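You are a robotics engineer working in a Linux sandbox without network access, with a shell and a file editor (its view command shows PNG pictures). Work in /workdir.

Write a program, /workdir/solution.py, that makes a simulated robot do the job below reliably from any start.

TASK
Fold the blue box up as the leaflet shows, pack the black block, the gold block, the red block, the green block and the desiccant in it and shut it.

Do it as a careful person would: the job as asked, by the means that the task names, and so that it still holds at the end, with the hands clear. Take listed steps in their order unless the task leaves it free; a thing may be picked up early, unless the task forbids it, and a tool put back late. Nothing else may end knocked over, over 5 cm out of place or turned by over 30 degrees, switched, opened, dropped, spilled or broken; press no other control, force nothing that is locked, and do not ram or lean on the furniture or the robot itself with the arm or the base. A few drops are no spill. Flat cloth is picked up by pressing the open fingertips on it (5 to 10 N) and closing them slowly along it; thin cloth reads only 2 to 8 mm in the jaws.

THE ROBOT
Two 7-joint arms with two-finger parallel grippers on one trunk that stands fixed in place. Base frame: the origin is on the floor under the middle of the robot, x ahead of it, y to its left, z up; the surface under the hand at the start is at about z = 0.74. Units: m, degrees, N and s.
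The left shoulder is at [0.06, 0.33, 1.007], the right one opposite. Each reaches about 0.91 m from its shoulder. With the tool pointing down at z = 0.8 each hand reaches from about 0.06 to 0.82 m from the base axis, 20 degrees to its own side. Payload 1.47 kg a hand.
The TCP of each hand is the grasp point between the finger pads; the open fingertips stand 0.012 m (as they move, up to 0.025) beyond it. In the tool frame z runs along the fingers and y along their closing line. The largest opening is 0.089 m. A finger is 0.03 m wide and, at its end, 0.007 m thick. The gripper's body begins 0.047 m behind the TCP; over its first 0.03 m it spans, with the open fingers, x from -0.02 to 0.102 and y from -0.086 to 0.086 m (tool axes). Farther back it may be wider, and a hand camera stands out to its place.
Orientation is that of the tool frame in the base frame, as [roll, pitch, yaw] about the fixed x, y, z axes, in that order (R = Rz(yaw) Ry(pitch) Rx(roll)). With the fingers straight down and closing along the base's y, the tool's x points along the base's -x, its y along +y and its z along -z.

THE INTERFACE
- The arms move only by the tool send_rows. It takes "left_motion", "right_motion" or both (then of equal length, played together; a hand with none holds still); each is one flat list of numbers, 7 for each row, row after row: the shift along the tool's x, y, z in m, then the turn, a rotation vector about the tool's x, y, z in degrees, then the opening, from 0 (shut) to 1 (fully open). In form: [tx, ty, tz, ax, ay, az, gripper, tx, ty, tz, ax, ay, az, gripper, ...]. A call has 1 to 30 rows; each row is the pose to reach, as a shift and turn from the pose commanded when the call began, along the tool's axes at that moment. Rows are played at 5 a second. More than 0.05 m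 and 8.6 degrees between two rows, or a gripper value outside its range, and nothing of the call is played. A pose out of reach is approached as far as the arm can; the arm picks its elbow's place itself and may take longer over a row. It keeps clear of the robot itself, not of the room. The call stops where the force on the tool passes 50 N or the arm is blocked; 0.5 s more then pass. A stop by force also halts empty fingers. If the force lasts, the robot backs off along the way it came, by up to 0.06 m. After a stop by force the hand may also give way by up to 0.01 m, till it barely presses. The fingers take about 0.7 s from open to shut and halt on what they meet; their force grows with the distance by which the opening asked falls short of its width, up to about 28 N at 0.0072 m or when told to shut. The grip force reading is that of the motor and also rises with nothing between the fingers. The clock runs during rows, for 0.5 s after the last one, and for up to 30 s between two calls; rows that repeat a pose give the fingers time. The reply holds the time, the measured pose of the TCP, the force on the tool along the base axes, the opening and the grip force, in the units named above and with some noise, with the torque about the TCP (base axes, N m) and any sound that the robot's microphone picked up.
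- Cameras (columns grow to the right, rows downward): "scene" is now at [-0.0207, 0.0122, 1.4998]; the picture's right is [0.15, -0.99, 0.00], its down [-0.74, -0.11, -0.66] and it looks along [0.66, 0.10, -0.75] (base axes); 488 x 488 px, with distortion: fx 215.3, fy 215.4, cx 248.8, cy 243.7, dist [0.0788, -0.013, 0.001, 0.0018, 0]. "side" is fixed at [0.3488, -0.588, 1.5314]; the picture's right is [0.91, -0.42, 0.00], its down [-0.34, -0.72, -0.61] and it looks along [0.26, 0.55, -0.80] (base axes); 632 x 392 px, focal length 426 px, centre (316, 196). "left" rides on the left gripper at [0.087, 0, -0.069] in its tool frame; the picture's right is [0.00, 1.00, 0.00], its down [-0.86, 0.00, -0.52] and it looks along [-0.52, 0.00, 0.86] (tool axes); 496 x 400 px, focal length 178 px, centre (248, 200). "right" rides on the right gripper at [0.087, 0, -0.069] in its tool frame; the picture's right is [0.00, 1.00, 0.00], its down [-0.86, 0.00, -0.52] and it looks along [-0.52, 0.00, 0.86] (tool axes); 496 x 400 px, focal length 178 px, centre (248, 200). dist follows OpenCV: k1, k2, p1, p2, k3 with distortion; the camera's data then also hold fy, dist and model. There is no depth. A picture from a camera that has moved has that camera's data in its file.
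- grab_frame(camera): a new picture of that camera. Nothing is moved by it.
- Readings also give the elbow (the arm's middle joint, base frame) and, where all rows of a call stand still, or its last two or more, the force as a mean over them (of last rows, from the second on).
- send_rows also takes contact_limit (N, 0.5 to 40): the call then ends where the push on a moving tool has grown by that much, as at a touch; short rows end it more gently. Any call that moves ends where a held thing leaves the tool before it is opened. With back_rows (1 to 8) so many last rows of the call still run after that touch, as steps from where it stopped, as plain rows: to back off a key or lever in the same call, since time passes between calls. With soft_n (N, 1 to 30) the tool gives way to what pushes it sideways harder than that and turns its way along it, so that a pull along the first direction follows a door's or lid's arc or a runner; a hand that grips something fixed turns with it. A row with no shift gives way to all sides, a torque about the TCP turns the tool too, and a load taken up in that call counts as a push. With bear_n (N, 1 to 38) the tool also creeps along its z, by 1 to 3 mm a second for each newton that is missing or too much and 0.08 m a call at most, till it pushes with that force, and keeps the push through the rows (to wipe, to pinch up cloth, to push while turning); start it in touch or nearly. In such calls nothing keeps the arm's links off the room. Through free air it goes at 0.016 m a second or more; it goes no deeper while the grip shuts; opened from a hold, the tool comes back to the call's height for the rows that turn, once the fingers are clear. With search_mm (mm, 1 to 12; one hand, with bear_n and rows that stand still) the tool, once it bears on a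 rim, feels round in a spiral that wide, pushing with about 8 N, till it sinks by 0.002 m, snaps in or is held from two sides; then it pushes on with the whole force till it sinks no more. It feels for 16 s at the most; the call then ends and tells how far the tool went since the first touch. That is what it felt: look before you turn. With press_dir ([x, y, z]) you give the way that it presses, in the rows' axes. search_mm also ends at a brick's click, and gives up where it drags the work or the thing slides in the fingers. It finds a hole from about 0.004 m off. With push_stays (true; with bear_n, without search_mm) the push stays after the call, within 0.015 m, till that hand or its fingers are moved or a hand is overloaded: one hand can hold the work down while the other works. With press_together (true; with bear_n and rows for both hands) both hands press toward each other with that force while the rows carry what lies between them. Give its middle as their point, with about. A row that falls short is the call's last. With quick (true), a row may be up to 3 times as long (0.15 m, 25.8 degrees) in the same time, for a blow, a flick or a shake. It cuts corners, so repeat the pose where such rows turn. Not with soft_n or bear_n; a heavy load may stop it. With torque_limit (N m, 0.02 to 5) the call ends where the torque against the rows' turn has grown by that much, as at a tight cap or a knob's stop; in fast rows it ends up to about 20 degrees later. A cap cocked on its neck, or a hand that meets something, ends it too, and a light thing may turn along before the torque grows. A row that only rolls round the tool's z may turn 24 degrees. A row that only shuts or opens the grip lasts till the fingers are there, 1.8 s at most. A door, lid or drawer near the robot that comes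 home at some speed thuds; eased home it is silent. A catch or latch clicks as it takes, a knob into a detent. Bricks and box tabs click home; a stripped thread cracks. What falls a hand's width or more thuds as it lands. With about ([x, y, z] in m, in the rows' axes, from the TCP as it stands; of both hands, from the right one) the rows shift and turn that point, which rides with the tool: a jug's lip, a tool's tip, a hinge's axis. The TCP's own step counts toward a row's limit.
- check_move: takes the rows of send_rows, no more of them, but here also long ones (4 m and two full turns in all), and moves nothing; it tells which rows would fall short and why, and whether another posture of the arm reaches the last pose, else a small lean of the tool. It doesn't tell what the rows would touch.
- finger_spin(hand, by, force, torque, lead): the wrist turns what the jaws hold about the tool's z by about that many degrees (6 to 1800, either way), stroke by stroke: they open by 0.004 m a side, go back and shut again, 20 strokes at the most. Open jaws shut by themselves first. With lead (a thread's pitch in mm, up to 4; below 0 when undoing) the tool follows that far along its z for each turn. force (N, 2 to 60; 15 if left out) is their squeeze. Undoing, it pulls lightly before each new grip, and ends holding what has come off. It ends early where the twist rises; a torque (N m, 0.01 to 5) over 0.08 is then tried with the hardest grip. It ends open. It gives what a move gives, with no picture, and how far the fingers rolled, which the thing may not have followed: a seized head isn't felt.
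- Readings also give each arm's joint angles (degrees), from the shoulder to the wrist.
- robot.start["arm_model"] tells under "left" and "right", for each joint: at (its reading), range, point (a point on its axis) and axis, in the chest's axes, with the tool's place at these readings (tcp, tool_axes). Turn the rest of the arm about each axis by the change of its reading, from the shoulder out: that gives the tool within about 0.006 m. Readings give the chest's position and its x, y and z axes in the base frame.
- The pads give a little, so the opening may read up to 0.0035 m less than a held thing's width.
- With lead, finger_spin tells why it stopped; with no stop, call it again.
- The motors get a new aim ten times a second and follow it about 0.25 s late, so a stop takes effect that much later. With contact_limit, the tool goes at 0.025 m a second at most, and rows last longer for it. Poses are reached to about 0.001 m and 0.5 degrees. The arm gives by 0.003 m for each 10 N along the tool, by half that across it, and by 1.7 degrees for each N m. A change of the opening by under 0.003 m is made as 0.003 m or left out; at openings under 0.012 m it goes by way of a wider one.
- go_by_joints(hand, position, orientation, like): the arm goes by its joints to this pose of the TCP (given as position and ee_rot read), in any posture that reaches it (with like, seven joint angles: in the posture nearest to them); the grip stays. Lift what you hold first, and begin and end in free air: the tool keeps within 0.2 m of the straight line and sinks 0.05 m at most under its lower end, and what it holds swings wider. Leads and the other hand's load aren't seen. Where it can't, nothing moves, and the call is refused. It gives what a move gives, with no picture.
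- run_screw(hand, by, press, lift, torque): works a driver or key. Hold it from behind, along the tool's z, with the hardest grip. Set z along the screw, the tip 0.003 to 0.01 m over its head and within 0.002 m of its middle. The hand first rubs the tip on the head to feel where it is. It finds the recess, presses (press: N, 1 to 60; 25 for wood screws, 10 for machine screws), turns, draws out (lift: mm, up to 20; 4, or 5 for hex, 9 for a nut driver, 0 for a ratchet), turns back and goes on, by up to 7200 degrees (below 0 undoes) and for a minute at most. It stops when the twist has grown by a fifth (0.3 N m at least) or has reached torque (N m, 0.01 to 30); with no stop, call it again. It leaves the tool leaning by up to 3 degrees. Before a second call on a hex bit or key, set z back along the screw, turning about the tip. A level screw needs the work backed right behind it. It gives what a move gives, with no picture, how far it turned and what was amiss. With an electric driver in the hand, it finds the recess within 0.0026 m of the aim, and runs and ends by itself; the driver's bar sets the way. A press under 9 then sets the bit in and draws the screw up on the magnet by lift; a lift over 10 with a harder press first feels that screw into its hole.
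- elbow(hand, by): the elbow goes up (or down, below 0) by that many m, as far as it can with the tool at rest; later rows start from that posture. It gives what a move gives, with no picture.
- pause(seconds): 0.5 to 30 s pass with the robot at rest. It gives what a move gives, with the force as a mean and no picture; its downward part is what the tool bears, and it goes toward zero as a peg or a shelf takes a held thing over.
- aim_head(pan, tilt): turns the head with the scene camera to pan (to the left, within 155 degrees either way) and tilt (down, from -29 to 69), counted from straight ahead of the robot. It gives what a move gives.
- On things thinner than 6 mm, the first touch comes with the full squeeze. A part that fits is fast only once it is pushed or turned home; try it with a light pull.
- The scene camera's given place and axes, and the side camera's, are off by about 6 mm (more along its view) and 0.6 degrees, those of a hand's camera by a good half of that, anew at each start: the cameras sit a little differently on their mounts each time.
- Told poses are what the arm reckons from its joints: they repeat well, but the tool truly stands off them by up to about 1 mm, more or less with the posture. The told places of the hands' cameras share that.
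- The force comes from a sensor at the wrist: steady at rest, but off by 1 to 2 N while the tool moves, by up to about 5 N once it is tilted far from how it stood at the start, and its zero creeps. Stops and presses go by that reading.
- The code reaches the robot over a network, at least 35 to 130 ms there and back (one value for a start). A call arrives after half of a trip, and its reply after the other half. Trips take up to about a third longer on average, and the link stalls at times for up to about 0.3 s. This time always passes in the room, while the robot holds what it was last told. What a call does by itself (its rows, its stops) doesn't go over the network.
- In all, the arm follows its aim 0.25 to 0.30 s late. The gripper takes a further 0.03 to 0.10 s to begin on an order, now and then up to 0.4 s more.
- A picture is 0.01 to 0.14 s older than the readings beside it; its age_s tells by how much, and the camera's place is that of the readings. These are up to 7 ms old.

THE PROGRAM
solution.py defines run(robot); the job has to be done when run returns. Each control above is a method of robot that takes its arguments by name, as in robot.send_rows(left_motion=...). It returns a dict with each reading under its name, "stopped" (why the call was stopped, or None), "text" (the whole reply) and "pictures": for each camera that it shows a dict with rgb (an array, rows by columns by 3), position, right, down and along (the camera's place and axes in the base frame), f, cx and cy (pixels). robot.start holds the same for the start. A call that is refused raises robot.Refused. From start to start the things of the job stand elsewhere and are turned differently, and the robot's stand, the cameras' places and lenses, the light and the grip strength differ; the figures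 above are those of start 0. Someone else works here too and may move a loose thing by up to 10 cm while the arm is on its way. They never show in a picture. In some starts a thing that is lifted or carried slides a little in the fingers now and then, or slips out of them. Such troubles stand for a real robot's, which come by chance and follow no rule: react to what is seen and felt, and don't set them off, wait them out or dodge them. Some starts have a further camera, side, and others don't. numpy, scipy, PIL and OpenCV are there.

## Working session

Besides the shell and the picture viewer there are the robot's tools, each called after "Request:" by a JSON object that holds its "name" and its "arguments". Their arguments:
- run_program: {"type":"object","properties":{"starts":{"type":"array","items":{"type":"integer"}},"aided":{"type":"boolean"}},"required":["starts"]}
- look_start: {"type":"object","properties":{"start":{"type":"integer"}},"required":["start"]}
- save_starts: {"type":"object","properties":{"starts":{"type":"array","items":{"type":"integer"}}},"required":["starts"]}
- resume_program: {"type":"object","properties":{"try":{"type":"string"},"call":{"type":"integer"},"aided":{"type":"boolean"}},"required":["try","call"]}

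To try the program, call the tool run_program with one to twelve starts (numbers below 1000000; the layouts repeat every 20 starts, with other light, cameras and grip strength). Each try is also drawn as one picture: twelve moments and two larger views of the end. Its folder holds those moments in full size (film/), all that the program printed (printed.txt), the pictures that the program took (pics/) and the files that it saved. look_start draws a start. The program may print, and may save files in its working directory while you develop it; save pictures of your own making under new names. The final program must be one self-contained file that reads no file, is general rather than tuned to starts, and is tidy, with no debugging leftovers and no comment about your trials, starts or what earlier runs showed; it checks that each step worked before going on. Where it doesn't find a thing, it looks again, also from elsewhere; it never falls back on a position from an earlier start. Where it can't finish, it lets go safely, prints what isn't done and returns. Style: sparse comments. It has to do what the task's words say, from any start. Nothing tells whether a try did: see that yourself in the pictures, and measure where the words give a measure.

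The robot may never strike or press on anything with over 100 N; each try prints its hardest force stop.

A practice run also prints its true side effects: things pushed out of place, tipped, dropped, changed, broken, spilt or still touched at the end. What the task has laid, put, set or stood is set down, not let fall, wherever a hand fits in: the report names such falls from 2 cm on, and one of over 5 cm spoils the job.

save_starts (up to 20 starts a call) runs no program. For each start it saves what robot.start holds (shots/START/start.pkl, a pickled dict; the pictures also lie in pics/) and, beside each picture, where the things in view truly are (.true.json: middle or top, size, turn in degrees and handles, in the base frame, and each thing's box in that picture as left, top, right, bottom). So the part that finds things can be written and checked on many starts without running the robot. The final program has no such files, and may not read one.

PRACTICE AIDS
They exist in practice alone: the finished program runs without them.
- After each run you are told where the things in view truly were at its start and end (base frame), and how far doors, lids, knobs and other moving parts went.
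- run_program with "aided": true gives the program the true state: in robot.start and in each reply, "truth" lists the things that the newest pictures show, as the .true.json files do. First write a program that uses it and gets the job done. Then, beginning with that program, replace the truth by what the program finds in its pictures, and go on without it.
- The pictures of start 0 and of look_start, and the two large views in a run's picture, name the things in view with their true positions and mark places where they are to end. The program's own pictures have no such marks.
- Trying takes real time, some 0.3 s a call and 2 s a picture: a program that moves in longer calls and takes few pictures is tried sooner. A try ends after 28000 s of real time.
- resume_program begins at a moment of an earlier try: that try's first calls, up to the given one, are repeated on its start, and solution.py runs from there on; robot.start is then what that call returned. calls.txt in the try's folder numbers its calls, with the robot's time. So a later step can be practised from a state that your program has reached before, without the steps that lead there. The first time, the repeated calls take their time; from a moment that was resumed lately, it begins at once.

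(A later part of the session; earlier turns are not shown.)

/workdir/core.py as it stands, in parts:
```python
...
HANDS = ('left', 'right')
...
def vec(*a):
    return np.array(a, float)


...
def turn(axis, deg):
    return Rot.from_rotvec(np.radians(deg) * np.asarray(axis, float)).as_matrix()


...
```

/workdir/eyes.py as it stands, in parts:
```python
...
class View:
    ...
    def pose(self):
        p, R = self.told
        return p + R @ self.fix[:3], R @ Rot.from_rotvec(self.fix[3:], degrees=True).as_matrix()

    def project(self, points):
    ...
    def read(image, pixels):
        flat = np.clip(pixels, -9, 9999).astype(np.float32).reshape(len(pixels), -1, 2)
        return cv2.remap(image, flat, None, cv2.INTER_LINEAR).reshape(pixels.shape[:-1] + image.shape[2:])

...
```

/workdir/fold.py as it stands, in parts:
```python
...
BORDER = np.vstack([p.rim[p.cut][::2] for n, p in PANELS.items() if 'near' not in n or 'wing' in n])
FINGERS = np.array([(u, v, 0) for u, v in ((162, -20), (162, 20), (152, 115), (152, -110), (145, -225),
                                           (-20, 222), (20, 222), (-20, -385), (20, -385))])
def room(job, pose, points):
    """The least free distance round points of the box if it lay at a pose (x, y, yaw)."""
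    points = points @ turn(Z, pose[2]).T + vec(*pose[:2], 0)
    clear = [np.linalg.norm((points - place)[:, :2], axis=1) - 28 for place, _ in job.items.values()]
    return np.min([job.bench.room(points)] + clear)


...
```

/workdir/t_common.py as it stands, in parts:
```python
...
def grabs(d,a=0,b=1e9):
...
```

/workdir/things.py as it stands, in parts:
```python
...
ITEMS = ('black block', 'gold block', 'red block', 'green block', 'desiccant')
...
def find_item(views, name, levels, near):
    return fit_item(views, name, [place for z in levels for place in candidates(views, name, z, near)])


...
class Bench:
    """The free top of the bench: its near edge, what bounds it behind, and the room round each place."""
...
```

```bash
cd /workdir && cat fold.py
```

```text
# ---------------------------------------------------------------- making room

def side_poses(s, worker):
    """The worker's and the holder's axes for folding a side, and where the holder presses."""
    k = OWN[worker]
    return tool(-90 * k, 8, 90 - 90 * s), tool(90 + 90 * s, 30, -k * (90 + 10 * s)), (-30 * s, -20 * k)


def side_worker(job, s, frame=None):
    reach = {h: job.stretch(h, (X * s * 116, side_poses(s, h)[0], 0.5), frame) for h in HANDS}
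    return max(HANDS, key=lambda h: reach[h] + 10 * (h == 'left') * s), max(reach.values())


BORDER = np.vstack([p.rim[p.cut][::2] for n, p in PANELS.items() if 'near' not in n or 'wing' in n])
FINGERS = np.array([(u, v, 0) for u, v in ((162, -20), (162, 20), (152, 115), (152, -110), (145, -225),
                                           (-20, 222), (20, 222), (-20, -385), (20, -385))])


def room(job, pose, points):
    """The least free distance round points of the box if it lay at a pose (x, y, yaw)."""
    points = points @ turn(Z, pose[2]).T + vec(*pose[:2], 0)
    clear = [np.linalg.norm((points - place)[:, :2], axis=1) - 28 for place, _ in job.items.values()]
    return np.min([job.bench.room(points)] + clear)


def better_place(job):
    """A pose in which the blank lies on the bench, within reach and clear of other things; None if it does now."""
    now = vec(job.box['x'], job.box['y'], job.box['yaw'])

    def cost(pose):
        frame = vec(*pose[:2], job.box['z']), turn(Z, pose[2])
        reach = [side_worker(job, 1, frame)[1], wing_hands(job, frame)[1]]
        reach += [job.stretch(h, (vec(135, OWN[h] * 120, 12), tool(0), 0), frame) for h in HANDS]
        reach += [job.stretch(h, (vec(-20, -OWN[h] * 20, 5), tool(0), 0), frame) for h in HANDS]
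        over = job.bench.edge + 14 - (BORDER @ frame[1].T)[:, 0].min() - pose[0]
        return (max(12 - room(job, pose, BORDER), 0) + max(8 - room(job, pose, FINGERS), 0) + 0.3 * max(over, 0)
                + 0.5 * max(35 - min(reach), 0) + 0.25 * abs(pose[2]) + 0.02 * np.hypot(*(pose - now)[:2]))

    goal = min((vec(job.bench.edge + x, now[1] + y, yaw) for x in range(110, 211, 10) for y in range(-100, 101, 10) for yaw in (-5, 0, 5)), key=cost)
    job.note('room', fm(now), '%.1f' % cost(now), fm(goal), '%.1f' % cost(goal), 'edge', job.bench.edge)  #D
    return goal if cost(goal) < cost(now) - 4 else None


def make_room(job):
    """Draws the blank to a better place by its near side."""
    now, goal = vec(job.box['x'], job.box['y'], job.box['yaw']), better_place(job)
    if goal is None:
        return
    track = lambda via: np.r_[np.linspace(now, via, 5)[1:], np.linspace(via, goal, 5)[1:]]
    via = max((now + (goal - now) * (a, b, c) - X * back for a in (0, 1) for b in (0, 1) for c in (0, 1) for back in (0, 20)),
              key=lambda p: min([15] + [room(job, q, BORDER) for q in track(p)]) - 0.02 * (np.linalg.norm(p - now) + np.linalg.norm(goal - p)))
    wall = vec(-82.5, -30, 20)
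    h = 'left' if min(now[1], goal[1]) > 60 else 'right'
    grip = wall, tool(-90 * OWN[h]), 0.6
    job.travel(job.top(), (h,), **{h: grip, OTHER[h]: (vec(0, OWN[OTHER[h]] * 300 - 30, 170), tool(0), 0)})
    job.confirm()
    job.lower(h, grip)
    job.go(**{h: (None, None, 0.)}, rest=2)
    if job.width(h) < 1:
        raise Mishap("the side isn't in the fingers")
    moves = [(job.inside(vec(*pose[:2], job.box['z'] + 0.5)), turn(Z, pose[2] - job.box['yaw'])) for pose in track(via)]
    job.go(**{h: [(t + Q @ wall, Q @ grip[1]) for t, Q in moves]}, step=12, twist=3, rest=1)
    job.note('  slid', hands=[h])  #D
    job.go(**{h: [(None, None, 0.3), (job.way(h)[0] + Z * 70,)]})
    job.adopt({**job.box, **dict(zip(('x', 'y', 'yaw'), goal))})


# ---------------------------------------------------------------- folding the tray

class Flap:
    """A panel beyond a crease, worked by the pad of one hand's outer finger."""

    def __init__(self, job, h, hinge, out, length, R):
        self.job, self.h, self.hinge, self.out, self.length, self.R = job, h, np.array(hinge, float), out, length, R
        self.floor = self.depth = 0.

    def at(self, r, z, g=0.5, lean=0., side=1):
        R = turn(np.cross(Z, self.out), lean) @ self.R
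        return pad(self.hinge + self.out * r + Z * z, R, g, self.out * side)

    def go(self, way, **args):
        self.job.go(**{self.h: way}, **args)

    def where(self, measured=True):
        tip, R, g = self.job.way(self.h, measured)
        p = 2 * tip - pad(tip, R, g, self.out)[0] - self.hinge
        return vec(p @ self.out, p[2])

    def force(self):
        f = self.job.force(self.h)
        return vec(f @ self.out, f[2])

    def feel_floor(self):
        r = self.length + 7
        self.go(self.at(r, 70))
        self.job.lower(self.h, self.at(r, 6))
        self.job.tare(self.h)
        for z in (0.5, -1, -2.5, -4):
            self.go(self.at(r, z), step=3, rest=1)
            if self.force()[1] > 1.5:
                self.floor = z + min(self.force()[1] / 3, 1.5)
                break
        self.job.note('  floor %.1f' % self.floor, fm(self.force()))  #D

    def lift(self, rest, push, to, follow=0.3):
        """Pushes against the panel's edge and carries it up by friction; gives the angle reached."""
        L = self.length
        r, z = L * cos(rest), self.floor + (1 if rest else -1.2)
        self.depth = max(0., L * sin(rest) - 2)
        self.go([self.at(L + 7, self.where()[1]), self.at(L + 7, z + 1), self.at(r + 2, z)], step=8)
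        self.go(self.at(r - 0.85 * push, z), step=3)
        out = [fm(self.where()), fm(self.force())]  #D
        if self.where()[0] < r - 7:
            self.job.note('  rode over', *out)  #D
            self.go(self.at(r - 8, 10), step=4)
            self.floor -= 0.7
            return 0.
        if not rest:
            self.hinge += self.out * np.clip(self.where()[0] - L, -4, 4)
        best, up = 0., vec(0, self.depth - self.floor)
        for _ in range(12):
            angle, aim = bearing(self.where() + up), self.where(False) + up
            along = vec(cos(angle), sin(angle))
            out.append('%.0f:%.0f' % (angle, self.force() @ along))  #D
            if np.linalg.norm(self.force()) < 1:
                break
            best = angle
            if angle > to - 2:
                break
            goal = push * (np.interp(angle, (25, 50), (1, 0.55)) if rest else 1)
            aim = aim - along * np.clip(0.7 * (goal - self.force() @ along), -3, 3)
            rise = min(10., 1500 / L, to + 1 - angle) * vec(1, 2, 3) / 3
            self.go([self.at(*turn(Z, a)[:2, :2] @ aim - up, 0.5, -follow * max(0, angle + a - 15)) for a in rise], step=8)
        self.job.note('  lift', *out)  #D
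        return best

    def erect(self, push, rest=0., first=26, to=52):
        """Stands the panel up from its resting angle."""
        L = self.length
        self.feel_floor()
        most = 0. if rest < 6 else 9 + 2 * min(rest, 40)
        for _ in range(5):
            reached = self.lift(0, push, first) if most < 12 else self.lift(max(3., 0.5 * (most - 9)), push, to)
            most = max(most, reached)
            if reached > to - 2:
                break
            self.job.wait(1)
        else:
            raise Mishap("a panel didn't come up")
        self.go([self.at(L * cos(a) + 1.5 * sin(a) - np.interp(a, (55, 85), (5, 2)), L * sin(a) - self.depth - 3,
                         np.interp(a, (55, 75), (0.5, 0.35)), np.interp(a, (55, 85), (-10, -4))) for a in range(58, 89, 6)], step=6)

    def poke(self, a):
        r = self.length - 9
        return self.at(r * cos(a) + 1.5 * sin(a), 1.5 + r * sin(a) - 1.5 * cos(a), 0.35, np.interp(a, (95, 150), (-4, 5)))

    def overfold(self, over, force=0.):
        """Folds the standing panel far over, so that it springs back to about square."""
        self.go([self.poke(a) for a in np.linspace(95, over, 8)], step=8, rest=1)
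        for _ in range(6):
            more = force - np.linalg.norm(self.force())
            if more < 0.7:
                break
            self.job.shift(self.h, -(self.out * 0.4 + Z) * min(5, more), rest=1)
        self.job.note('  over', hands=[self.h], names=['far side', 'near side', 'flap'])  #D
        self.job.wait(4)
        self.go([self.poke(a) for a in np.linspace(over, 75, 6)], step=12, rest=1)
        self.job.shift(self.h, Z * 70)


def fold_side(job, s):
    name, worker = SIDE[s] + ' side', side_worker(job, s)[0]
    R, holding, spot = side_poses(s, worker)
    flap = Flap(job, worker, X * s * 81.5, X * s, 48, R)
    job.station(OTHER[worker], spot, holding, 30, worker, flap.at(55, 0), X * s * 3)
    if job.box[name] < 50:
        flap.erect(14, job.box[name])
    else:
        job.lower(worker, flap.poke(job.box[name] - 25))
        job.tare(worker)
    flap.overfold(148, 14)
    job.release(OTHER[worker])
    job.box.update({name: 88., SIDE[s] + ' front ear': -18., SIDE[s] + ' back ear': -18.})


def fold_ears(job, end):
    worker = 'left' if end > 0 else 'right'
    job.station(OTHER[worker], (-10, -30 * end), tool(0, 25, -90 * end), 15, worker, (vec(-110, 150 * end, 0), tool(0), 0.))
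    for s in (-1, 1):
        name = f'{SIDE[s]} {END[end]} ear'
        if ear_is_in(job, name):
            continue
        side, over = job.box[SIDE[s] + ' side'], 144 if end > 0 else 164
        hinge, inward = vec(s * 81.5, 84.5 if end > 0 else -83.5, 1.5), vec(-s * sin(side - 2), 0, cos(side - 2))

        def at(a):
            R = tool(0, np.interp(a, (45, 100), (0, 10)), 90 + 90 * s)
            along, normal = Y * end * cos(a) + inward * sin(a), Y * end * sin(a) - inward * cos(a)
            reach = 15 * abs(normal @ R[:, 0]) + 6.7 * abs(normal @ R[:, 1]) + max(0., 20 * normal @ R[:, 2])
            return np.linalg.solve([along, normal, Z], [38 + along @ hinge, 1.5 + reach + normal @ hinge, 12]), R, 0.

        start = min(job.box[name], -34) - 24
        job.go(**{worker: (at(start)[0] + Z * 60, *at(start)[1:])})
        job.lower(worker, at(start))
        job.go(**{worker: [at(a) for a in np.linspace(start + 14, over, 15)]}, step=14, rest=15)
        job.note('  over', hands=[worker], names=[name])  #D
        job.go(**{worker: [at(a) for a in np.linspace(over, over / 2, 6)]}, step=14)
        job.shift(worker, Z * 60)
        job.box[name] = 0.58 * over
    job.release(OTHER[worker])


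def ear_is_in(job, name):
    return job.box[name] > (74 if 'front' in name else 87)


FRONT = ('front wall', 'wall top', 'inner wall')
LATCHED = {**dict(zip(FRONT, (89.5, 92., 87.))), **{n: 90. for n in PANELS if 'side' in n or 'front ear' in n}}


def fold_front(job):
    """Stands the front wall up and rolls it over the ears till its tabs click into the base."""
    if 'front wall' in job.worked:
        job.locate(*FRONT)
    job.station('right', (-10, -30), tool(0, 25, -90), 28, 'left', (vec(0, 175, 0), tool(0, 8, 90), 0.5), Y * 3)
    if job.box['front wall'] < 25:
        raise_front(job)
    roll_front(job)
    for u in (0, -45, 45):
        job.go(left=(vec(u, 80, 62), tool(0), 0.), rest=1)
        job.tare('left')
        for z in range(50, 34, -4):
            job.go(left=(vec(u, 80, z),), rest=1)
            if job.force('left')[2] > 22:
                break
        job.note('  seat', hands=['left'], names=FRONT)  #D
        job.go(left=(vec(u, 80, 70),))
        if job.clicks > 1:
            break
    job.release('right')
    job.box.update(LATCHED if job.clicks else zip(FRONT, (50., 50., 10.)))


def raise_front(job):
    flap = Flap(job, 'left', Y * 136, Y, 54.5, tool(0, 8, 90))
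    flap.erect(9, sum(job.box[n] for n in FRONT), 44)
    flap.R = tool(0)
    flap.go([flap.at(1.5, 36, 0.3), flap.at(1.5, 30, 0.3), flap.at(1.5, 30, 0)], step=8, rest=2)
    job.note('  grip', hands=['left'], names=FRONT)  #D
    if job.width('left') < 1:
        raise Mishap("the front wall isn't in the fingers")
    flap.hinge -= Y * 49.5
    carry = lambda a: flap.at(49.5 * cos(a) + 1.5, 24 + 49.5 * sin(a), 0)
    flap.go([carry(a) for a in range(15, 91, 5)], step=6, rest=10)
    job.note('  up', hands=['left'], names=FRONT)  #D
    flap.go([carry(a) for a in (80, 70, 60)], step=8)
    job.shift('left', 0, 0.7)
    job.shift('left', vec(0, 10, 50))
    job.box.update(zip(FRONT, (47., 30., 2.)))


def roll_front(job):
    flap = Flap(job, 'left', (0, 0, 0), Y, 0, tool(0))
    flap.go([flap.at(162, 120, 0, 25), flap.at(162, 65, 0, 25)], rest=1)
    job.tare('left')

    def roll(a):
        wall = np.interp(a, (120, 165, 185), (72, 82, 89))
        top = vec(86.5 + 49.5 * cos(wall), 1.5 + 49.5 * sin(wall))
        bend = wall + np.interp(a, (120, 165, 225), (45, 70, 85))
        r, z = top + 7 * vec(cos(bend), sin(bend)) + 37 * vec(cos(a), sin(a)) + 1.5 * vec(sin(a), -cos(a))
        lean = np.interp(a, (180, 225), (25, 0))
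        face = 88.5 + 45 * cos(wall) + np.interp(a, (135, 165), (8, 0))
        return flap.at(r, z, np.interp(a, (120, 150), (0, 1)) * (face - r) / cos(lean) / STROKE, lean, -1)

    flap.go([flap.at(136, 72, 0, 25), flap.at(112, 85, 0, 25), roll(105), roll(120)], step=8)
    for a in range(135, 226, 15):
        flap.go([roll(a - 10), roll(a - 5), roll(a)], step=6)
        if a in (165, 195, 225): job.note('  roll%d' % a, hands=['left'], names=FRONT)  #D
        if job.force('left')[2] > 25:
            raise Mishap("the front wall doesn't roll over")
    flap.go(flap.at(50, 7, 38.5 / STROKE, 0, -1), step=5, rest=1)
    flap.go([flap.at(88 if w else 83.3, 7, w / STROKE) for w in (28, 20, 14, 0)], step=3, rest=3)
    job.note('  pinch', hands=['left'], names=FRONT)  #D
    flap.go((vec(0, 83, 8), None, 0.4), rest=2)
    flap.go((vec(0, 83, 70), tool(0), 0.4))
```

```bash
cd /workdir && cat lid2.py pack2.py main.py faults.py
```

```text
# ---------------------------------------------------------------- the lid

LID = ('back wall', 'lid', 'flap')


def lid_axes(a):
    """Along a lid that is turned by a, and out of its inner face."""
    return vec(0, -cos(a), sin(a)), vec(0, sin(a), cos(a))


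def lid_point(wall, a, along, inward=0.):
    d, n = lid_axes(a)
    return vec(0, -86.5, 1.5) + 49 * lid_axes(wall)[0] + along * d + inward * n


def lid_angles(box):
    return box['back wall'], box['back wall'] + box['lid']


def hold_tray(job, start):
    job.station('left', (-10, 0), tool(0, 25, 90), 25, 'right', start, -Y * 2)


def raise_back(job):
    """Lifts the end of the lid, pinches it and carries it over till the back wall stands."""
    flap = Flap(job, 'right', Y * -86.5, -Y, 253.5, tool(0, 8, -90))
    hold_tray(job, flap.at(270, 0))
    for lifts in range(3):
        wall, a = lid_angles(job.box)
        end = lid_point(wall, a, 163) + 41.5 * lid_axes(a + job.box['flap'])[0]
        if end[2] > 18:
            break
        if lifts == 2:
            raise Mishap("the lid's end doesn't come up")
        flap.feel_floor()
        flap.lift(bearing(vec(253, end[2])) * (end[2] > 6), 6, 34)
        job.wait(2)
        flap.go([flap.at(285 * cos(b), 285 * sin(b)) for b in (32, 22)], rest=1)
        job.box.update({'back wall': 1., 'lid': 6.})
        job.locate(*LID)
    low = max(3., bearing(vec(-86.5 - end[1], end[2])) - 9)
    flap.go([flap.at(282, max(50, end[2] + 20)), flap.at(282, end[2] + 10, 1, 27), flap.at(278 * cos(low), 278 * sin(low) - 3, 1, 27)], step=20)
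    flap.go([flap.at(239 * cos(b), 239 * sin(b), 1, np.interp(b, (5, 25), (27, 32))) for b in np.linspace(low, 48, 10)], step=15)
    hold = lambda b, g=0., r=238.: (vec(0, -86.5, 1.5) + lid_axes(b)[0] * r, tool(0, 90 - b, -90), g)
    flap.go(hold(52, 0, 235), rest=2, step=10)
    job.note('  grip', hands=['right'], names=LID)  #D
    if job.width('right') < 1:
        raise Mishap("the lid isn't in the fingers")
    flap.go([hold(b) for b in range(56, 105, 4)], step=18, rest=20)
    job.note('  up', hands=['right'], names=LID)  #D
    flap.go([hold(b) for b in range(98, 49, -6)], step=25)
    flap.go(hold(50, 0.7), rest=1)
    flap.go(hold(50, 0.7, 300))
    job.release('left')
    job.box.update(zip(LID, (42., 6., 0.)))


def bend_wing(job, s):
    """Pinches a wing of the raised lid and rolls it up."""
    def at(t, along=118., g=0.):
        wall, a = lid_angles(job.box)
        d, n = lid_axes(a)
        return lid_point(wall, a, along) + X * s * 77.5 + 31 * (X * s * cos(t) + n * sin(t)), turn(d, s * t) @ tool(0, 90 - a, -90), g

    name = SIDE[s] + ' wing'
    rest = job.box[name]
    hold_tray(job, at(rest, 240, 0.8))
    job.go(right=[at(rest, 240, 0.8), at(rest, 170, 0.8)], rest=1)
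    job.lower('right', at(rest, 118, 0.8))
    job.go(right=at(rest), rest=2)
    job.note('  grip', hands=['right'], names=LID + (name,))  #D
    if job.width('right') < 1:
        raise Mishap("the wing isn't in the fingers")
    job.go(right=[at(t) for t in np.linspace(rest, 80, 9)[1:]], twist=5, rest=18)
    job.note('  up', hands=['right'], names=LID + (name,))  #D
    job.go(right=[at(t) for t in (70, 60, 50, 40)], twist=5)
    job.go(right=at(40, 118, 0.4), rest=2)
    job.go(right=at(40, 240, 0.4))
    job.release('left')
    job.box[name] = 40.


def bend_flap(job):
    """Pinches the flap, lays the lid down under it and folds the flap over."""
    def at(k, r=27., g=0.):
        wall, a = (1 - k) * vec(*lid_angles(job.box))
        b = a + (1 - k) * job.box['flap'] + 90 * k
        return lid_point(wall, a, 163) + lid_axes(b)[0] * r, tool(0, 90 - b, -90), g

    hold_tray(job, at(0, 100, 0.9))
    job.go(right=at(0, 100, 0.9), rest=1)
    job.lower('right', at(0, 26, 0.9))
    job.go(right=at(0, 26), rest=2)
    job.note('  grip', hands=['right'], names=LID)  #D
    if job.width('right') < 1:
        raise Mishap("the flap isn't in the fingers")
    job.go(right=[at(k) for k in np.linspace(0, 1, 13)[1:]], step=12, twist=5)
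    Flap(job, 'right', Y * -298.5, -Y, 36, tool(0, 8, -90)).overfold(min(172, 156 + 0.2 * job.box['flap']))
    job.release('left')
    job.box.update(zip(LID, (8., 7., 90.)))


def wing_pose(s, h):
    return turn(X, -OWN[h] * (22 if s > 0 else 15)) @ tool(90 - 90 * s, 13, 90 - 90 * s)


def wing_hands(job, frame=None):
    """Which hand takes which wing, and how much reach is left then."""
    def reach(hands):
        return min(job.stretch(h, (vec(s * u, v, z), wing_pose(s, h), 0), frame)
                   for s, h in hands.items() for u, v, z in ((132, -225, 44), (115, 25, 65)))

    hands = max(({1: h, -1: OTHER[h]} for h in HANDS), key=lambda hands: min(reach(hands), 45) + 25 * (hands[1] == 'right'))
    return hands, reach(hands)


def carry_lid(job):
    """Squeezes the wings in from both sides and carries the lid over by them, into the tray."""
    hands = wing_hands(job)[0]

    def at(s, a, t, clear=0.):
        R, (wall0, a0) = wing_pose(s, hands[s]), lid_angles(job.box)
        wall = np.interp(a, (min(a0, 99), 100), (wall0, 91))
        u = 79 + np.interp(t, (0, 40, 60, 78, 100), (41, 31.4, 20.5, 8.5, -4.5)) + np.interp(t, (60, 90), (-3, 0)) + clear
        point = lid_point(wall, a, np.interp(a, (15, 100, 158), (98, 102, 110)), 41 * sin(min(t, 80)) - 13)
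        return point + X * s * u + 15 * R[:, 0], R, 0.

    def both(points, **args):
        job.go(**{h: [at(s, *p) for p in points] for s, h in hands.items()}, **args)

    job.travel(job.top(), HANDS, **{h: at(s, lid_angles(job.box)[1], 30, 10) for s, h in hands.items()})
    job.confirm()
    a0 = lid_angles(job.box)[1]
    both([(a0, 30, 10)], step=20)
    both([(a0, t) for t in range(40, 101, 10)], step=6, rest=1)
    names = LID + ('far wing', 'near wing')  #D
    job.note('  squeeze', hands=HANDS, names=names)  #D
    stages = [a0] + [b for b in (70, 110, 135, 156) if b > min(a0, 100)]
    for a, b in zip(stages, stages[1:]):
        both([(c, 100) for c in np.linspace(a, b, 9)[1:]], step=12)
        job.note('  a%d' % b, hands=HANDS, names=names)  #D
    both([(stages[-1], 100, 25)], step=8)
    job.go(**{h: (job.way(h)[0] + Z * 90,) for h in HANDS})
    job.box.update({'back wall': 91., 'lid': 62., 'far wing': 88., 'near wing': 88.})


def lid_is_in(job, angle):
    """Whether the last look showed the lid over so far, with no wing or flap outside the walls."""
    wall, a = lid_angles(job.box)
    rows = [(X * s, [lid_point(wall, a, along, 22) + X * s * 95 for along in range(50, 131, 10)]) for s in SIDE]
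    for out, points in rows + [(Y, [vec(u, 103, 50) for u in range(-40, 41, 10)])]:
        points = job.origin + np.array(points) @ job.axes.T
        for v in job.views:
            bare = ~hits(frames(job.box), v.pose()[0], points - 7 * job.axes @ out, True)
            if v.read(v.blue * v.free, v.project(points))[bare].sum() > 4:
                return False
    return a > angle


def tuck_lid(job):
    """Presses the lid down with one hand while the other tucks the flap in behind the front wall."""
    pressing, tucking = tool(0, 22, -90), tool(0, 40, 90)
    press = lambda a: (lid_point(90, a, 118, -1.5) + Z * 2.5, pressing, 0.)

    def tuck(a, f):
        hinge, (d, n) = lid_point(90, a, 163), lid_axes(a + f)
        r = min(30., (hinge[2] - 63.5) / -d[2])
        return hinge + r * d - 1.5 * n + vec(0, 5.1, -4.3), tucking, 0.

    a0 = min(lid_angles(job.box)[1], 158)
    job.travel(job.top(), HANDS, right=press(a0 - 8), left=(vec(0, 125, 0), tucking, 0.))
    job.confirm()
    job.lower('right', press(a0 - 6))
    job.tare('right')
    job.go(right=press(158), left=[(vec(0, 120, 85),), tuck(158, 60)], step=12, rest=1)
    job.tare('left')
    names = LID + ('far wing', 'near wing')  #D
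    for a, f in ((158, 85), (160, 103), (164, 104), (168, 102), (172, 95)):
        job.go(right=press(a), left=tuck(a, f), step=5, rest=1)
        job.note('  a%d' % a, hands=HANDS, names=names)  #D
        if job.force('right')[2] > 9:
            raise Mishap("the lid doesn't go in")
    job.shift('left', vec(0, 25, 15))
    for a in (176, 179, 180.5, 182):
        job.go(right=press(a), step=4, rest=1)
        job.note('  a%d' % a, hands=['right'], names=names)  #D
        if job.force('right')[2] > 6:
            break
    job.wait(4)
    job.shift('right', Z * 60)
    job.box.update(zip(LID, (90., 90., 90.)))


# ---------------------------------------------------------------- packing

SLOTS = dict(zip(ITEMS, ((44, 31), (44, -38), (-3, 31), (-3, -38), (-48, -3.5))))


def gap(points, solids):
    """Least distance from points to boxes (middle, axes, half sizes); below zero inside."""
    least = np.inf
    for middle, axes, half in solids:
        d = np.abs((points - middle) @ axes) - half
        least = min(least, (np.linalg.norm(np.maximum(d, 0), axis=1) + np.minimum(d.max(1), 0)).min())
    return least


def item_pose(job, name):
    place, yaw = job.items[name]
    return job.inside(place), yaw - job.box['yaw']


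def obstacles(job, but):
    """The box's panels and the other things, as boxes in the box's frame."""
    solids = []
    for name, (R, t) in frames({**job.box, 'x': 0, 'y': 0, 'z': 0, 'yaw': 0}).items():
        low, high = PANELS[name].corners.min(0) - Z * 1.5, PANELS[name].corners.max(0) + Z * 1.5
        solids.append((t + R @ (low + high) / 2, R, (high - low) / 2))
    for name in set(job.items) - {but}:
        (place, yaw), (width, height) = item_pose(job, name), SIZES[name]
        shapes = [(a, 17.5, 9) for a in (0, 45, 90, 135)] if name == 'desiccant' else [(yaw, width / 2, width / 2)]
        solids += [(place + Z * height / 2, turn(Z, a), vec(x, y, height / 2)) for a, x, y in shapes]
    return solids[1:]


class Carry:
    """One way to take a thing to its slot: the hand, the camera's azimuth, the lean and the spare opening."""

    def __init__(self, job, name, h, cam, lean, spare):
        self.job, self.name, self.h, self.cam, self.lean, self.spare = job, name, h, cam, lean, spare
        self.width, self.height = SIZES[name]
        self.aside, self.sunk = 3 if name == 'desiccant' else 7, 0.

    def at(self, foot, cam, up=0.):
        point = foot + Z * (self.height / 2 - 1 + 4 * sin(self.lean) + self.sunk + up) + 10 * sin(self.lean) * vec(cos(cam), sin(cam), 0)
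        return point, tool(cam, self.lean, cam + 180)

    def start(self):
        foot, yaw = item_pose(self.job, self.name)
        return foot, self.cam + wrap(yaw - self.cam, 90) * (self.name != 'desiccant')

    def grasp(self, up=0.):
        return self.at(*self.start(), up) + ((self.width + self.spare) / STROKE,)

    def entry(self, up=0.):
        return self.at(vec(*SLOTS[self.name], 3) - X * self.aside, 0, up)

    def path(self):
        """Low over the bench, and no higher than it must over the wall."""
        foot, cam = self.start()
        if max(abs(foot[:2])) < 135 or foot[0] < 140:
            up = 60 if foot[1] > -90 else 110
            return [self.at(foot, cam, up - foot[2]), self.entry(up - 3), self.entry(57)]
        gate = vec(150, np.clip(foot[1], -40, 60), 0)
        via = vec(max(foot[0], 165), gate[1] - 20, 0) if foot[1] < -70 else (foot + gate) / 2
        return [self.at(foot, cam, 44), self.at(via, cam / 2, 44), self.at(gate, 0, 44), self.at(gate - X * 25, 0, 60), self.entry(57)]

    def clearance(self, ways, spare, solids):
        points = hand_points(self.width + spare)
        points = np.vstack([points @ R.T + p for p, R, *_ in ways])
        x, y, z = (points @ self.job.axes.T + self.job.origin * (1, 1, 0)).T
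        behind = (np.interp(y, self.job.bench.ys, self.job.bench.wall) + 0.36 * z - x)[z > 40].min()
        return min(gap(points[points[:, 2] < 130], solids), 4 + behind / 3, 8)

    def holds(self):
        return abs(self.job.width(self.h) + 1 - self.width) < 9

    def set_down(self, foot, cam, aside=0.):
        """Goes down beside a place, moves over, lowers the thing till what is under it bears it, and lets go."""
        job, h = self.job, self.h
        job.tare(h)
        try:
            job.go(**{h: self.at(foot - X * aside, cam, 7)}, step=5, carrying=True, contact_limit=10)
        except Mishap:
            early = job.tip(h)[2] - self.at(foot, cam)[0][2]
            if early > 18 or not self.holds():
                raise
            self.sunk += early + 3
        job.go(**{h: self.at(foot, cam, 4)}, step=4, carrying=True)
        for up in (0, -2.5, -5, -7.5, -10, -13):
            job.go(**{h: self.at(foot, cam, up)}, step=4, rest=1, carrying=True)
            if job.force(h)[2] > 3:
                break
        job.note('  down', up, hands=[h])  #D
        job.go(**{h: (None, None, (job.width(h) + 10) / STROKE)}, rest=2)
        job.shift(h, Z * 65)


def plan_carry(job, name):
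    solids, yaw, plans = obstacles(job, name), item_pose(job, name)[1], []
    cams = np.arange(-120, 121, 20) if name == 'desiccant' else wrap(yaw + np.arange(4) * 90)
    for cam in cams[abs(cams) < 126]:
        for lean in range(-5, 41, 5):
            carry = Carry(job, name, None, cam, lean, 0)
            path = carry.path() + [carry.entry(25), carry.entry(), carry.grasp()[:2]]
            room = min(carry.clearance(path[1:-1], 8, solids), 6)
            reach = {h: min(job.stretch(h, (*w, 0.5)) for w in path) for h in HANDS}
            h = max(HANDS, key=reach.get)
            for spare in (26, 18, 12):
                clear = carry.clearance([carry.grasp(up) for up in (0, 20, 45)], spare, solids)
                score = (min(room, clear + spare / 4 - 3, clear + 1, reach[h] / 2)
                         + 0.1 * (clear + room + spare / 3 + min(reach[h], 60) / 6 - abs(cam) / 30 - abs(lean - 15) / 5))
                plans.append((score, Carry(job, name, h, cam, lean, spare)))
                plans[-1][1].why = score, cam, lean, spare, room, clear, reach[h]  #D
    return max(plans, key=lambda p: p[0])[1]


def look_for(job, name):
    """Looks over the bench from more and more places till a thing is found."""
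    views = []
    for u, v in ((40, 20), (140, 0), (120, 200), (120, -200), (-80, 0)):
        job.travel(job.top(), **{h: (vec(u, v + OWN[h] * 140, 190), tool(0, 15, 180), 1.) for h in HANDS})
        views += job.look()
        job.spot(views[-2:], [name], (0, 39))
        if name in job.items:
            return
    raise Failed(f'the {name} is not in sight')


def sight(job, name, views):
    """Measures a thing from close by; True if it is about where it was thought to be."""
    place, yaw = job.items[name]
    found = fit_item(views, name, [place], yaw)
    job.note_item(name, *found)  #D
    if found[2] < 0.6:
        job.spot(views, [name], (0, 39))
        return False
    job.items[name] = found[:2]
    return np.linalg.norm(found[0] - place) < 6 and (name == 'desiccant' or abs(wrap(found[1] - yaw, 90)) < 8)


def is_packed(job, name):
    if name not in job.items:
        return False
    foot, yaw = item_pose(job, name)
    return np.abs(foot - (*SLOTS[name], 0)).max() < 9 and (name == 'desiccant' or abs(wrap(yaw, 90)) < 15)


def take(job, name):
    """Finds a thing afresh and grips it, unless it turns out to lie in its slot."""
    for _ in range(6):
        if name not in job.items:
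            look_for(job, name)
        if is_packed(job, name):
            return None
        carry = plan_carry(job, name)
        h, side = carry.h, -OWN[carry.h]
        job.note('  plan', h, fm(carry.why))  #D
        aside = vec(0, side * max(250, side * carry.start()[0][1] + 310), 170), tool(0), 1.
        job.travel(job.top(), **{h: carry.grasp(), OTHER[h]: aside})
        for up in (75, 30):
            job.go(**{h: carry.grasp(up)}, rest=1)
            if not sight(job, name, job.look(h)):
                break
        else:
            break
    else:
        raise Mishap(f"the {name} doesn't show clearly")
    job.go(**{h: carry.grasp(28)}, rest=1)
    job.tare(h)
    job.go(**{h: carry.grasp()}, step=5, contact_limit=8)
    job.go(**{h: (None, None, 0.)}, rest=2)
    job.note('  grip', hands=[h])  #D
    if not carry.holds():
        raise Mishap(f"the {name} isn't in the fingers")
    return carry


def pack(job, name):
    carry = take(job, name)
    if carry is None:
        return
    h, (foot, cam), path = carry.h, carry.start(), carry.path()
    slot, box = vec(*SLOTS[name], 3), job.box
    try:
        job.slip(h, path)  #D
        job.go(**{h: path}, step=20, carrying=True, rest=2)
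        job.note('  carried', hands=[h])  #D
        try:
            job.confirm(hidden=True)
        finally:
            job.adopt(box)
        carry.set_down(slot, 0, carry.aside)
        job.items[name] = job.origin + job.axes @ slot, job.box['yaw']
    except Mishap:
        job.wait()
        if not carry.holds():
            job.items.pop(name)
            raise
        job.go(**{h: [(vec(*job.way(h)[0][:2], path[-1][0][2]),)] + path[-2::-1]}, step=20, carrying=True, rest=2)
        carry.set_down(foot, cam)
        raise


def seen_packed(job, name):
    """Checks all that should be in the box against the last look at it."""
    for other in ITEMS:
        if is_packed(job, other): job.note_item(other, *job.items[other], max(shows(v, other, job.items[other][0]) for v in job.views))  #D
        if is_packed(job, other) and max(shows(v, other, job.items[other][0]) for v in job.views) < 0.7:
            sight(job, other, job.views)
    return is_packed(job, name)


# ---------------------------------------------------------------- the job

def back_off(job):
    """Lets go and draws both hands back along their fingers."""
    for h in HANDS:
        job.aim[h] = job.measured(h)
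    held = [h for h in HANDS if job.width(h) > max(1, job.grip[h] * STROKE + 1)]
    for ways in ({h: (None, None, min(1., job.width(h) / STROKE + 0.15)) for h in held},
                 {h: (job.way(h)[0] - job.way(h)[1][:, 2] * 60,) for h in HANDS}):
        with suppress(Mishap):
            job.go(**ways, step=15, rest=1, slack=100) if ways else None


def until(job, what, creases, done, step, *args, tries=4):
    """Repeats a step till a look at the box shows that it has worked."""
    for again in range(tries):
        job.note('STEP', what)  #D
        job.fault(what, again, args)  #D
        try:
            if again and step is not make_room and job.box['near side'] > 80 and lid_angles(job.box)[1] < 90:
                make_room(job)
            step(job, *args)
        except Mishap as mishap:
            print(f'{what}: {mishap}')
            back_off(job)
        job.review(*creases)
        if done():
            return
    raise Failed(what)


def fold_tray(job):
    for s in (-1, 1):
        if s > 0:
            until(job, 'making room', [], lambda: better_place(job) is None, make_room)
        name = SIDE[s] + ' side'
        until(job, 'folding the ' + name, [name, SIDE[s] + ' front ear', SIDE[s] + ' back ear'], lambda: job.box[name] > 80, fold_side, s)
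    for end in (1, -1):
        ears = [f'{SIDE[s]} {END[end]} ear' for s in SIDE]
        until(job, f'folding the {END[end]} ears', ears, lambda: all(ear_is_in(job, n) for n in ears), fold_ears, end)
    until(job, 'rolling the front wall', FRONT[:1], lambda: job.box['front wall'] > 83, fold_front)
    job.box.update(LATCHED)
    job.worked -= set(LATCHED)


def fold_lid(job):
    until(job, 'raising the back wall', LID, lambda: lid_angles(job.box)[1] > 30, raise_back)
    for s in (1, -1):
        name = SIDE[s] + ' wing'
        until(job, 'bending the ' + name, ['back wall', 'lid', name], lambda: job.box[name] > 28, bend_wing, s)
    until(job, 'bending the flap', LID, lambda: job.box['flap'] > 75, bend_flap)


def fill(job):
    for name in ITEMS * 3:
        if not is_packed(job, name):
            until(job, 'packing the ' + name, [], lambda: seen_packed(job, name), pack, name, tries=6)
    if not all(is_packed(job, name) for name in ITEMS):
        raise Failed('packing')


def shut(job):
    until(job, 'turning the lid over', LID[:2], lambda: lid_is_in(job, 140), carry_lid)
    until(job, 'shutting the lid', ['lid'], lambda: lid_is_in(job, 176.5), tuck_lid)


def run(robot):
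    job = Job(robot)
    job = Dev(robot)  #D
    try:
        job.survey()
        fold_tray(job)
        fold_lid(job)
        fill(job)
        shut(job)
        print('The box is folded, packed and shut.')
    except (Failed, Mishap) as failure:
        back_off(job)
        print('Not done:', failure)


class Faulty(Dev):
    def __init__(s, robot):
        super().__init__(robot); s.rng = np.random.default_rng(int(1e4 * sum(abs(x) for x in robot.start['left_position'] + robot.start['right_position'])) + SEED); s.slipped = set()
    def away(s):
        a = s.rng.uniform(0, 360); return s.rng.uniform(30, 100) * vec(cos(a), sin(a), 0)
    def fault(s, what, again, args):
        s.item = args[0] if 'packing' in what else None
        if again: return
        if s.rng.random() < PBOX:
            d, yaw = s.away(), s.rng.uniform(-20, 20); print('FAULT box', fm(d), '%.0f' % yaw)
            s.adopt({**s.box, 'x': s.box['x'] + d[0], 'y': s.box['y'] + d[1], 'yaw': s.box['yaw'] + yaw})
        elif s.item in s.items and s.rng.random() < PITEM:
            d = s.away(); d[0] = -abs(d[0]) * 0.3; print('FAULT item', fm(d))
            s.items[s.item] = s.items[s.item][0] + d, s.items[s.item][1] + s.rng.uniform(-40, 40)
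    def slip(s, h, path):
        if s.item in s.slipped or s.rng.random() > PSLIP: return
        s.slipped.add(s.item)
        P = s.poses({h: path}, 10, 8)[h]; k = s.rng.integers(2, len(P))
        s.go(**{h: [s.local(*p) for p in P[:k]]}, step=20)
        s.go(**{h: (None, None, (s.width(h) + 8) / STROKE)}, rest=2)
        s.note('FAULT slip', hands=[h])
        s.go(**{h: (None, None, 0.)}, rest=2)
        raise Mishap('the held thing left the tool')
Dev = Faulty
SEED, PBOX, PITEM, PSLIP = 0, 0.12, 0.4, 0.4
```

```bash
cd /workdir && ls runs | tail -40 && cat sm.py t13.py && for d in runs/059_* runs/060_* runs/061_*; do echo $d; grep -h " room " $d/log.txt | head -4; done
```

```text
058_start13
058_start2
058_start5
058_start9
059_start20
059_start23
059_start24
059_start26
059_start27
059_start28
059_start30
059_start32
059_start34
059_start35
059_start36
059_start37
060_start1004
060_start2017
060_start3010
060_start38
060_start39
060_start4016
060_start41
060_start42
060_start45
060_start49
060_start51
060_start53
061_start0
061_start1
061_start12
061_start14
061_start15
061_start16
061_start18
061_start19
061_start3
061_start6
061_start7
061_start8
import sys,glob,re
pat=sys.argv[2] if len(sys.argv)>2 else None
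for d in sorted(glob.glob('runs/%s*'%sys.argv[1])):
    L=open(d+'/log.txt').read().split('\n'); print('==',d)
    steps=[l for l in L if 'STEP' in l]; seen=set()
    for l in L:
        m=re.search(r'STEP (.*) call',l)
        if m:
            if m.group(1) in seen: print('  AGAIN',l)
            seen.add(m.group(1)); continue
        if pat and re.search(pat,l): print(l[:190]); continue
        if '!!' in l and not re.search('held thing left|click',l): print(l[:210])
        elif l and not re.match(r' *\d|  ',l) or 'REFUSED' in l: print(l[:190])
        elif ' box ' in l:
            m=re.search(r'\] (\d\.\d\d) (?:\[(\S+) (\S+) (\S+)\])?',l)
            if float(m.group(1))<0.62 or m.group(2) and max(abs(float(m.group(2))),abs(float(m.group(3))))>3: print(l[:150])
    print('  last:',steps[-1] if steps else '')
    p=open(d+'/printed.txt').read().strip()
    if p: print(p[-600:])
from t_common import *
exec(open('job.py').read()+open('pack2.py').read())
d=sys.argv[1]; name=sys.argv[2]; t=float(sys.argv[3])
G=grabs(d,0,26); box=G[-1].after
views=[v for v in G if v.name in HANDS][-6:]
print([round(v.t) for v in views])
items={}
for n in ITEMS:
    p,y,s=find_item(views,n,[box['z']],vec(box['x'],box['y'],box['z'])); items[n]=(p,y)
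B=Bench(views,box,items)
print([(int(y),int(w)) for y,w in zip(B.ys,B.wall) if abs(y-items[name][0][1])<80])
wood = np.max([plan_view(v, cv2.erode(colours(v)['wood'], np.ones((2, 2))), box['z'])[0] for v in views], 0)
im=cv2.cvtColor(np.uint8(wood*255),cv2.COLOR_GRAY2BGR)
for j,w in enumerate(B.wall):
    if w<1040: im[int((w-100)/4),j]=(0,0,255)
cv2.imwrite('v/a%s.png'%sys.argv[4],cv2.resize(im[::-1,::-1],None,fx=2,fy=2,interpolation=0))
runs/059_start20
 89.1 STEP making room call 60 real 249 cpu 7
 89.1 room [520 -18.9 -34] 60.4 [512 -29 0.0] 0.3 edge 372.0
112.9 room [512 -29 -0.2] 0.0 [512 -29 0.0] 0.0 edge 372.0
446.4 room [512 3.4 -1.8] 4.9 [512 -27 0.0] 0.6 edge 372.0
runs/059_start23
 99.2 STEP making room call 63 real 279 cpu 7
 99.2 room [410 46 -24] 35.9 [402 56 0.0] 0.3 edge 212.0
124.8 room [401 55 -0.5] 0.3 [402 55 0.0] 0.0 edge 212.0
runs/059_start24
 92.5 STEP making room call 62 real 249 cpu 7
 92.5 room [563 -13.6 -13.3] 32.4 [540 -84 0.0] 5.7 edge 420.0
112.1 room [540 -85 0.1] 4.2 [540 -85 0.0] 4.4 edge 420.0
runs/059_start26
 94.0 STEP making room call 62 real 258 cpu 7
 94.0 room [514 -88 -3.1] 32.8 [490 -78 0.0] 0.5 edge 320.0
111.4 room [491 -77 0.3] 0.1 [490 -77 0.0] 0.0 edge 320.0
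runs/059_start27
 89.8 STEP making room call 60 real 240 cpu 7
 89.8 room [432 -1.4 -21] 41.1 [418 -1.4 0.0] 0.3 edge 268.0
113.0 room [416 0.1 0.4] 0.1 [418 0.1 0.0] 0.0 edge 268.0
runs/059_start28
103.4 STEP making room call 66 real 266 cpu 6
103.4 room [418 81 -5.1] 2.9 [408 51 0.0] 0.6 edge 268.0
108.2 room [418 81 -5.1] 2.9 [408 51 0.0] 0.6 edge 268.0
runs/059_start30
 85.1 STEP making room call 58 real 236 cpu 7
 85.1 room [465 13.9 -11.3] 40.4 [452 13.9 0.0] 0.3 edge 272.0
107.3 room [451 13.4 0.1] 0.0 [452 13.4 0.0] 0.0 edge 272.0
437.2 room [452 51 1.7] 22.6 [442 31 0.0] 0.4 edge 272.0
runs/059_start32
 88.7 STEP making room call 60 real 238 cpu 7
 88.7 room [519 57 -5.3] 10.9 [498 27 0.0] 1.5 edge 368.0
107.2 room [497 28 0.6] 0.7 [498 28 0.0] 0.8 edge 368.0
runs/059_start34
 91.9 STEP making room call 62 real 252 cpu 7
 91.9 room [509 53 -14.3] 13.2 [480 53 0.0] 0.6 edge 320.0
110.3 room [479 53 0.1] 0.0 [480 53 0.0] 0.0 edge 320.0
runs/059_start35
 88.5 STEP making room call 59 real 249 cpu 7
 88.5 room [577 42 -8.9] 35.7 [530 -28 0.0] 14.6 edge 420.0
108.0 room [529 -29 -0.4] 13.2 [530 -29 0.0] 12.8 edge 420.0
runs/059_start36
 93.9 STEP making room call 61 real 250 cpu 7
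 93.9 room [421 90 -11.6] 13.3 [412 140 0.0] 1.0 edge 272.0
117.0 room [411 140 -0.0] 0.0 [412 140 0.0] 0.0 edge 272.0
runs/059_start37
 89.3 STEP making room call 63 real 241 cpu 6
 89.3 room [593 73 -16.9] 56.1 [530 -27 5.0] 14.2 edge 420.0
110.5 room [530 -26 5.5] 11.9 [540 -76 0.0] 5.8 edge 420.0
110.5 STEP making room call 75 real 293 cpu 8
runs/060_start1004
 95.1 STEP making room call 65 real 177 cpu 7
 95.1 room [568 -10.6 -13.1] 33.9 [540 -81 0.0] 5.7 edge 420.0
115.1 room [540 -81 0.3] 4.3 [540 -81 0.0] 4.2 edge 420.0
runs/060_start2017
 92.4 STEP making room call 60 real 175 cpu 7
 92.4 room [599 74 -16.8] 58.6 [530 -26 5.0] 14.6 edge 420.0
113.8 room [531 -27 4.7] 12.1 [540 -77 0.0] 5.6 edge 420.0
113.8 STEP making room call 72 real 214 cpu 9
runs/060_start3010
 89.5 STEP making room call 60 real 173 cpu 7
 89.5 room [465 15.2 -11.3] 38.5 [452 15.2 0.0] 0.3 edge 272.0
112.3 room [451 15.2 -0.3] 0.1 [452 15.2 0.0] 0.0 edge 272.0
runs/060_start38
 90.2 STEP making room call 60 real 174 cpu 7
 90.2 room [501 -5.0 12.7] 35.6 [500 -25 0.0] 0.4 edge 320.0
108.0 room [499 -24 0.2] 0.0 [500 -24 0.0] 0.0 edge 320.0
runs/060_start39
 92.5 STEP making room call 62 real 179 cpu 8
 92.5 room [531 66 -11.8] 19.9 [502 26 0.0] 1.9 edge 372.0
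113.1 room [501 26 0.0] 1.1 [502 26 0.0] 0.9 edge 372.0
runs/060_start4016
 92.5 STEP making room call 61 real 168 cpu 7
 92.5 room [419 92 -11.1] 13.1 [412 132 0.0] 0.8 edge 272.0
115.3 room [412 132 -0.1] 0.0 [412 132 0.0] 0.0 edge 272.0
230.9 room [415 134 0.2] 0.1 [412 134 0.0] 0.1 edge 272.0
runs/060_start41
 90.7 STEP making room call 62 real 170 cpu 7
 90.7 room [377 160 -3.3] 0.8 [372 160 0.0] 0.1 edge 212.0
 95.2 room [377 160 -3.4] 0.8 [372 160 0.0] 0.1 edge 212.0
208.1 room [379 161 -3.4] 0.9 [382 161 0.0] 0.1 edge 212.0
runs/060_start42
 92.5 STEP making room call 60 real 177 cpu 8
 92.5 room [484 -143 0.0] 0.0 [480 -143 0.0] 0.1 edge 320.0
 97.1 room [484 -143 0.0] 0.0 [480 -143 0.0] 0.1 edge 320.0
runs/060_start45
 93.5 STEP making room call 60 real 177 cpu 7
 93.5 room [474 201 -14.2] 40.4 [428 151 0.0] 1.4 edge 268.0
113.3 room [427 152 -0.0] 0.0 [428 152 0.0] 0.1 edge 268.0
runs/060_start49
 94.5 STEP making room call 65 real 183 cpu 6
 94.5 room [575 145 -11.5] 80.7 [498 45 0.0] 5.4 edge 368.0
115.9 room [498 42 -0.5] 2.6 [508 12.2 0.0] 0.7 edge 368.0
216.7 room [497 45 0.5] 3.1 [498 35 0.0] 1.0 edge 368.0
runs/060_start51
 91.8 STEP making room call 64 real 177 cpu 7
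 91.8 room [412 -63 -23] 30.6 [408 -63 0.0] 0.1 edge 268.0
114.8 room [407 -62 -0.0] 0.0 [408 -62 0.0] 0.0 edge 268.0
runs/060_start53
 95.0 STEP making room call 62 real 180 cpu 7
 95.0 room [433 -60 17.1] 36.8 [438 -60 0.0] 0.1 edge 268.0
113.6 room [438 -58 -0.2] 0.0 [438 -58 0.0] 0.0 edge 268.0
runs/061_start0
 96.2 STEP making room call 64 real 144 cpu 6
 96.2 room [527 -18.6 -33] 62.2 [512 -29 0.0] 0.4 edge 372.0
122.4 room [512 -29 -0.3] 0.1 [512 -29 0.0] 0.0 edge 372.0
541.9 room [511 -30 -2.5] 2.0 [512 -30 0.0] 0.0 edge 372.0
runs/061_start1
101.0 STEP making room call 64 real 145 cpu 6
101.0 room [379 160 -3.4] 0.9 [382 160 0.0] 0.1 edge 212.0
105.3 room [379 160 -3.5] 0.9 [382 160 0.0] 0.1 edge 212.0
659.2 room [380 159 -4.1] 1.0 [382 159 0.0] 0.0 edge 212.0
runs/061_start12
 94.3 STEP making room call 63 real 149 cpu 7
 94.3 room [565 -0.6 -3.2] 55.4 [498 19.4 0.0] 2.2 edge 368.0
105.6 room [525 56 -6.4] 11.2 [498 26 0.0] 1.6 edge 368.0
105.6 STEP making room call 72 real 167 cpu 9
runs/061_start14
 92.4 STEP making room call 61 real 143 cpu 6
 92.4 room [512 53 -14.9] 16.9 [480 53 0.0] 0.6 edge 320.0
112.6 room [480 53 -0.4] 0.1 [480 53 0.0] 0.0 edge 320.0
624.9 room [484 51 0.2] 0.1 [480 51 0.0] 0.1 edge 320.0
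runs/061_start15
 98.9 STEP making room call 65 real 157 cpu 6
 98.9 room [575 42 -8.2] 33.8 [530 -38 0.0] 14.5 edge 420.0
121.5 room [529 -37 0.2] 11.9 [530 -37 0.0] 12.2 edge 420.0
467.6 room [527 -27 -0.7] 13.5 [530 -37 0.0] 12.5 edge 420.0
runs/061_start16
 91.9 STEP making room call 64 real 142 cpu 6
 91.9 room [423 92 -11.3] 12.1 [412 132 0.0] 0.8 edge 272.0
114.8 room [412 132 0.0] 0.0 [412 132 0.0] 0.0 edge 272.0
635.5 room [392 130 6.1] 1.5 [412 130 0.0] 0.4 edge 272.0
runs/061_start18
 92.5 STEP making room call 61 real 145 cpu 6
 92.5 room [495 -1.0 13.3] 28.8 [480 -1.0 0.0] 0.3 edge 320.0
111.5 room [480 -0.3 0.3] 0.1 [480 -0.3 0.0] 0.0 edge 320.0
639.7 room [480 -1.8 0.8] 0.2 [480 -1.8 0.0] 0.0 edge 320.0
runs/061_start19
 97.5 STEP making room call 62 real 147 cpu 6
 97.5 room [519 13.4 -33] 51.3 [502 23 0.0] 1.2 edge 372.0
108.8 room [525 61 -13.0] 16.7 [502 21 0.0] 1.7 edge 372.0
108.8 STEP making room call 71 real 165 cpu 8
runs/061_start3
 98.7 STEP making room call 65 real 149 cpu 6
 98.7 room [413 48 -24] 39.9 [396 58 0.0] 0.4 edge 216.0
123.5 room [395 57 -0.4] 0.1 [396 57 0.0] 0.0 edge 216.0
141.0 room [395 58 -0.2] 0.1 [396 58 0.0] 0.0 edge 216.0
runs/061_start6
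103.3 STEP making room call 64 real 154 cpu 6
103.3 room [502 -84 -2.8] 15.2 [480 -84 0.0] 0.4 edge 320.0
121.6 room [481 -84 -0.1] 0.0 [480 -84 0.0] 0.0 edge 320.0
694.9 room [482 -90 -1.1] 4.5 [480 -80 0.0] 0.2 edge 320.0
runs/061_start7
 90.4 STEP making room call 61 real 137 cpu 6
 90.4 room [434 -1.8 -21] 43.2 [422 -1.8 0.0] 0.2 edge 272.0
114.3 room [423 -2.5 -0.2] 0.0 [422 -2.5 0.0] 0.0 edge 272.0
245.1 room [421 -1.5 -0.0] 0.0 [422 -1.5 0.0] 0.0 edge 272.0
runs/061_start8
110.7 STEP making room call 77 real 163 cpu 7
110.7 room [415 76 -6.3] 7.0 [412 46 0.0] 0.6 edge 272.0
137.1 room [412 45 0.0] 0.0 [412 45 0.0] 0.0 edge 272.0
683.8 room [413 42 1.2] 1.4 [412 42 0.0] 0.0 edge 272.0
```

```bash
cd /workdir && cat > t14.py <<'E'
from t_common import *
exec(open('job.py').read()+open('fold.py').read()+open('lid2.py').read()+open('pack2.py').read())
import pickle
ims=[]
for d in sys.argv[1:]:
    d,x,y,yaw=d.split(':'); pose=vec(float(x),float(y),float(yaw))
    G=grabs(d,0,26); box=G[-1].after
    views=[v for v in G if v.name in HANDS][-6:]
    items={}
    for n in ITEMS:
        p,yy,s=find_item(views,n,[box['z']],vec(box['x'],box['y'],box['z'])); items[n]=(p,yy)
    B=Bench(views,box,items)
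    # ortho photo
    S=1.5
    g=np.stack(np.meshgrid(np.arange(800,300,-1/S),np.arange(400,-600,-1/S),box['z'],indexing='ij'),-1)[:,:,0]
    acc=np.zeros(g.shape); w=np.zeros(g.shape[:2])
    for v in views:
        px=v.project(g); f=v.read(v.free,px)*(1/np.linalg.norm(g-v.pose()[0],axis=2)*200)**8
        acc+=v.read(v.rgb,px)*f[...,None]; w+=f
    im=np.uint8(np.clip(acc/(w[...,None]+1e-12),0,255))[...,::-1].copy()
    room_=B.room(g)
    im[abs(room_)<0.6]=(0,0,255)
    P=lambda p:(int((400-p[1])*S),int((800-p[0])*S))
    for pts,c in ((BORDER,(0,255,0)),(FINGERS,(255,0,255))):
        for p in pts@turn(Z,pose[2]).T+vec(*pose[:2],0): cv2.circle(im,P(p),2,c,-1)
    ims.append(im)
cv2.imwrite('v/a.png',np.vstack(ims))
E
python3 t14.py 061_start15:530:-37:0 060_start2017:540:-77:0
```

```text
(no output)
```

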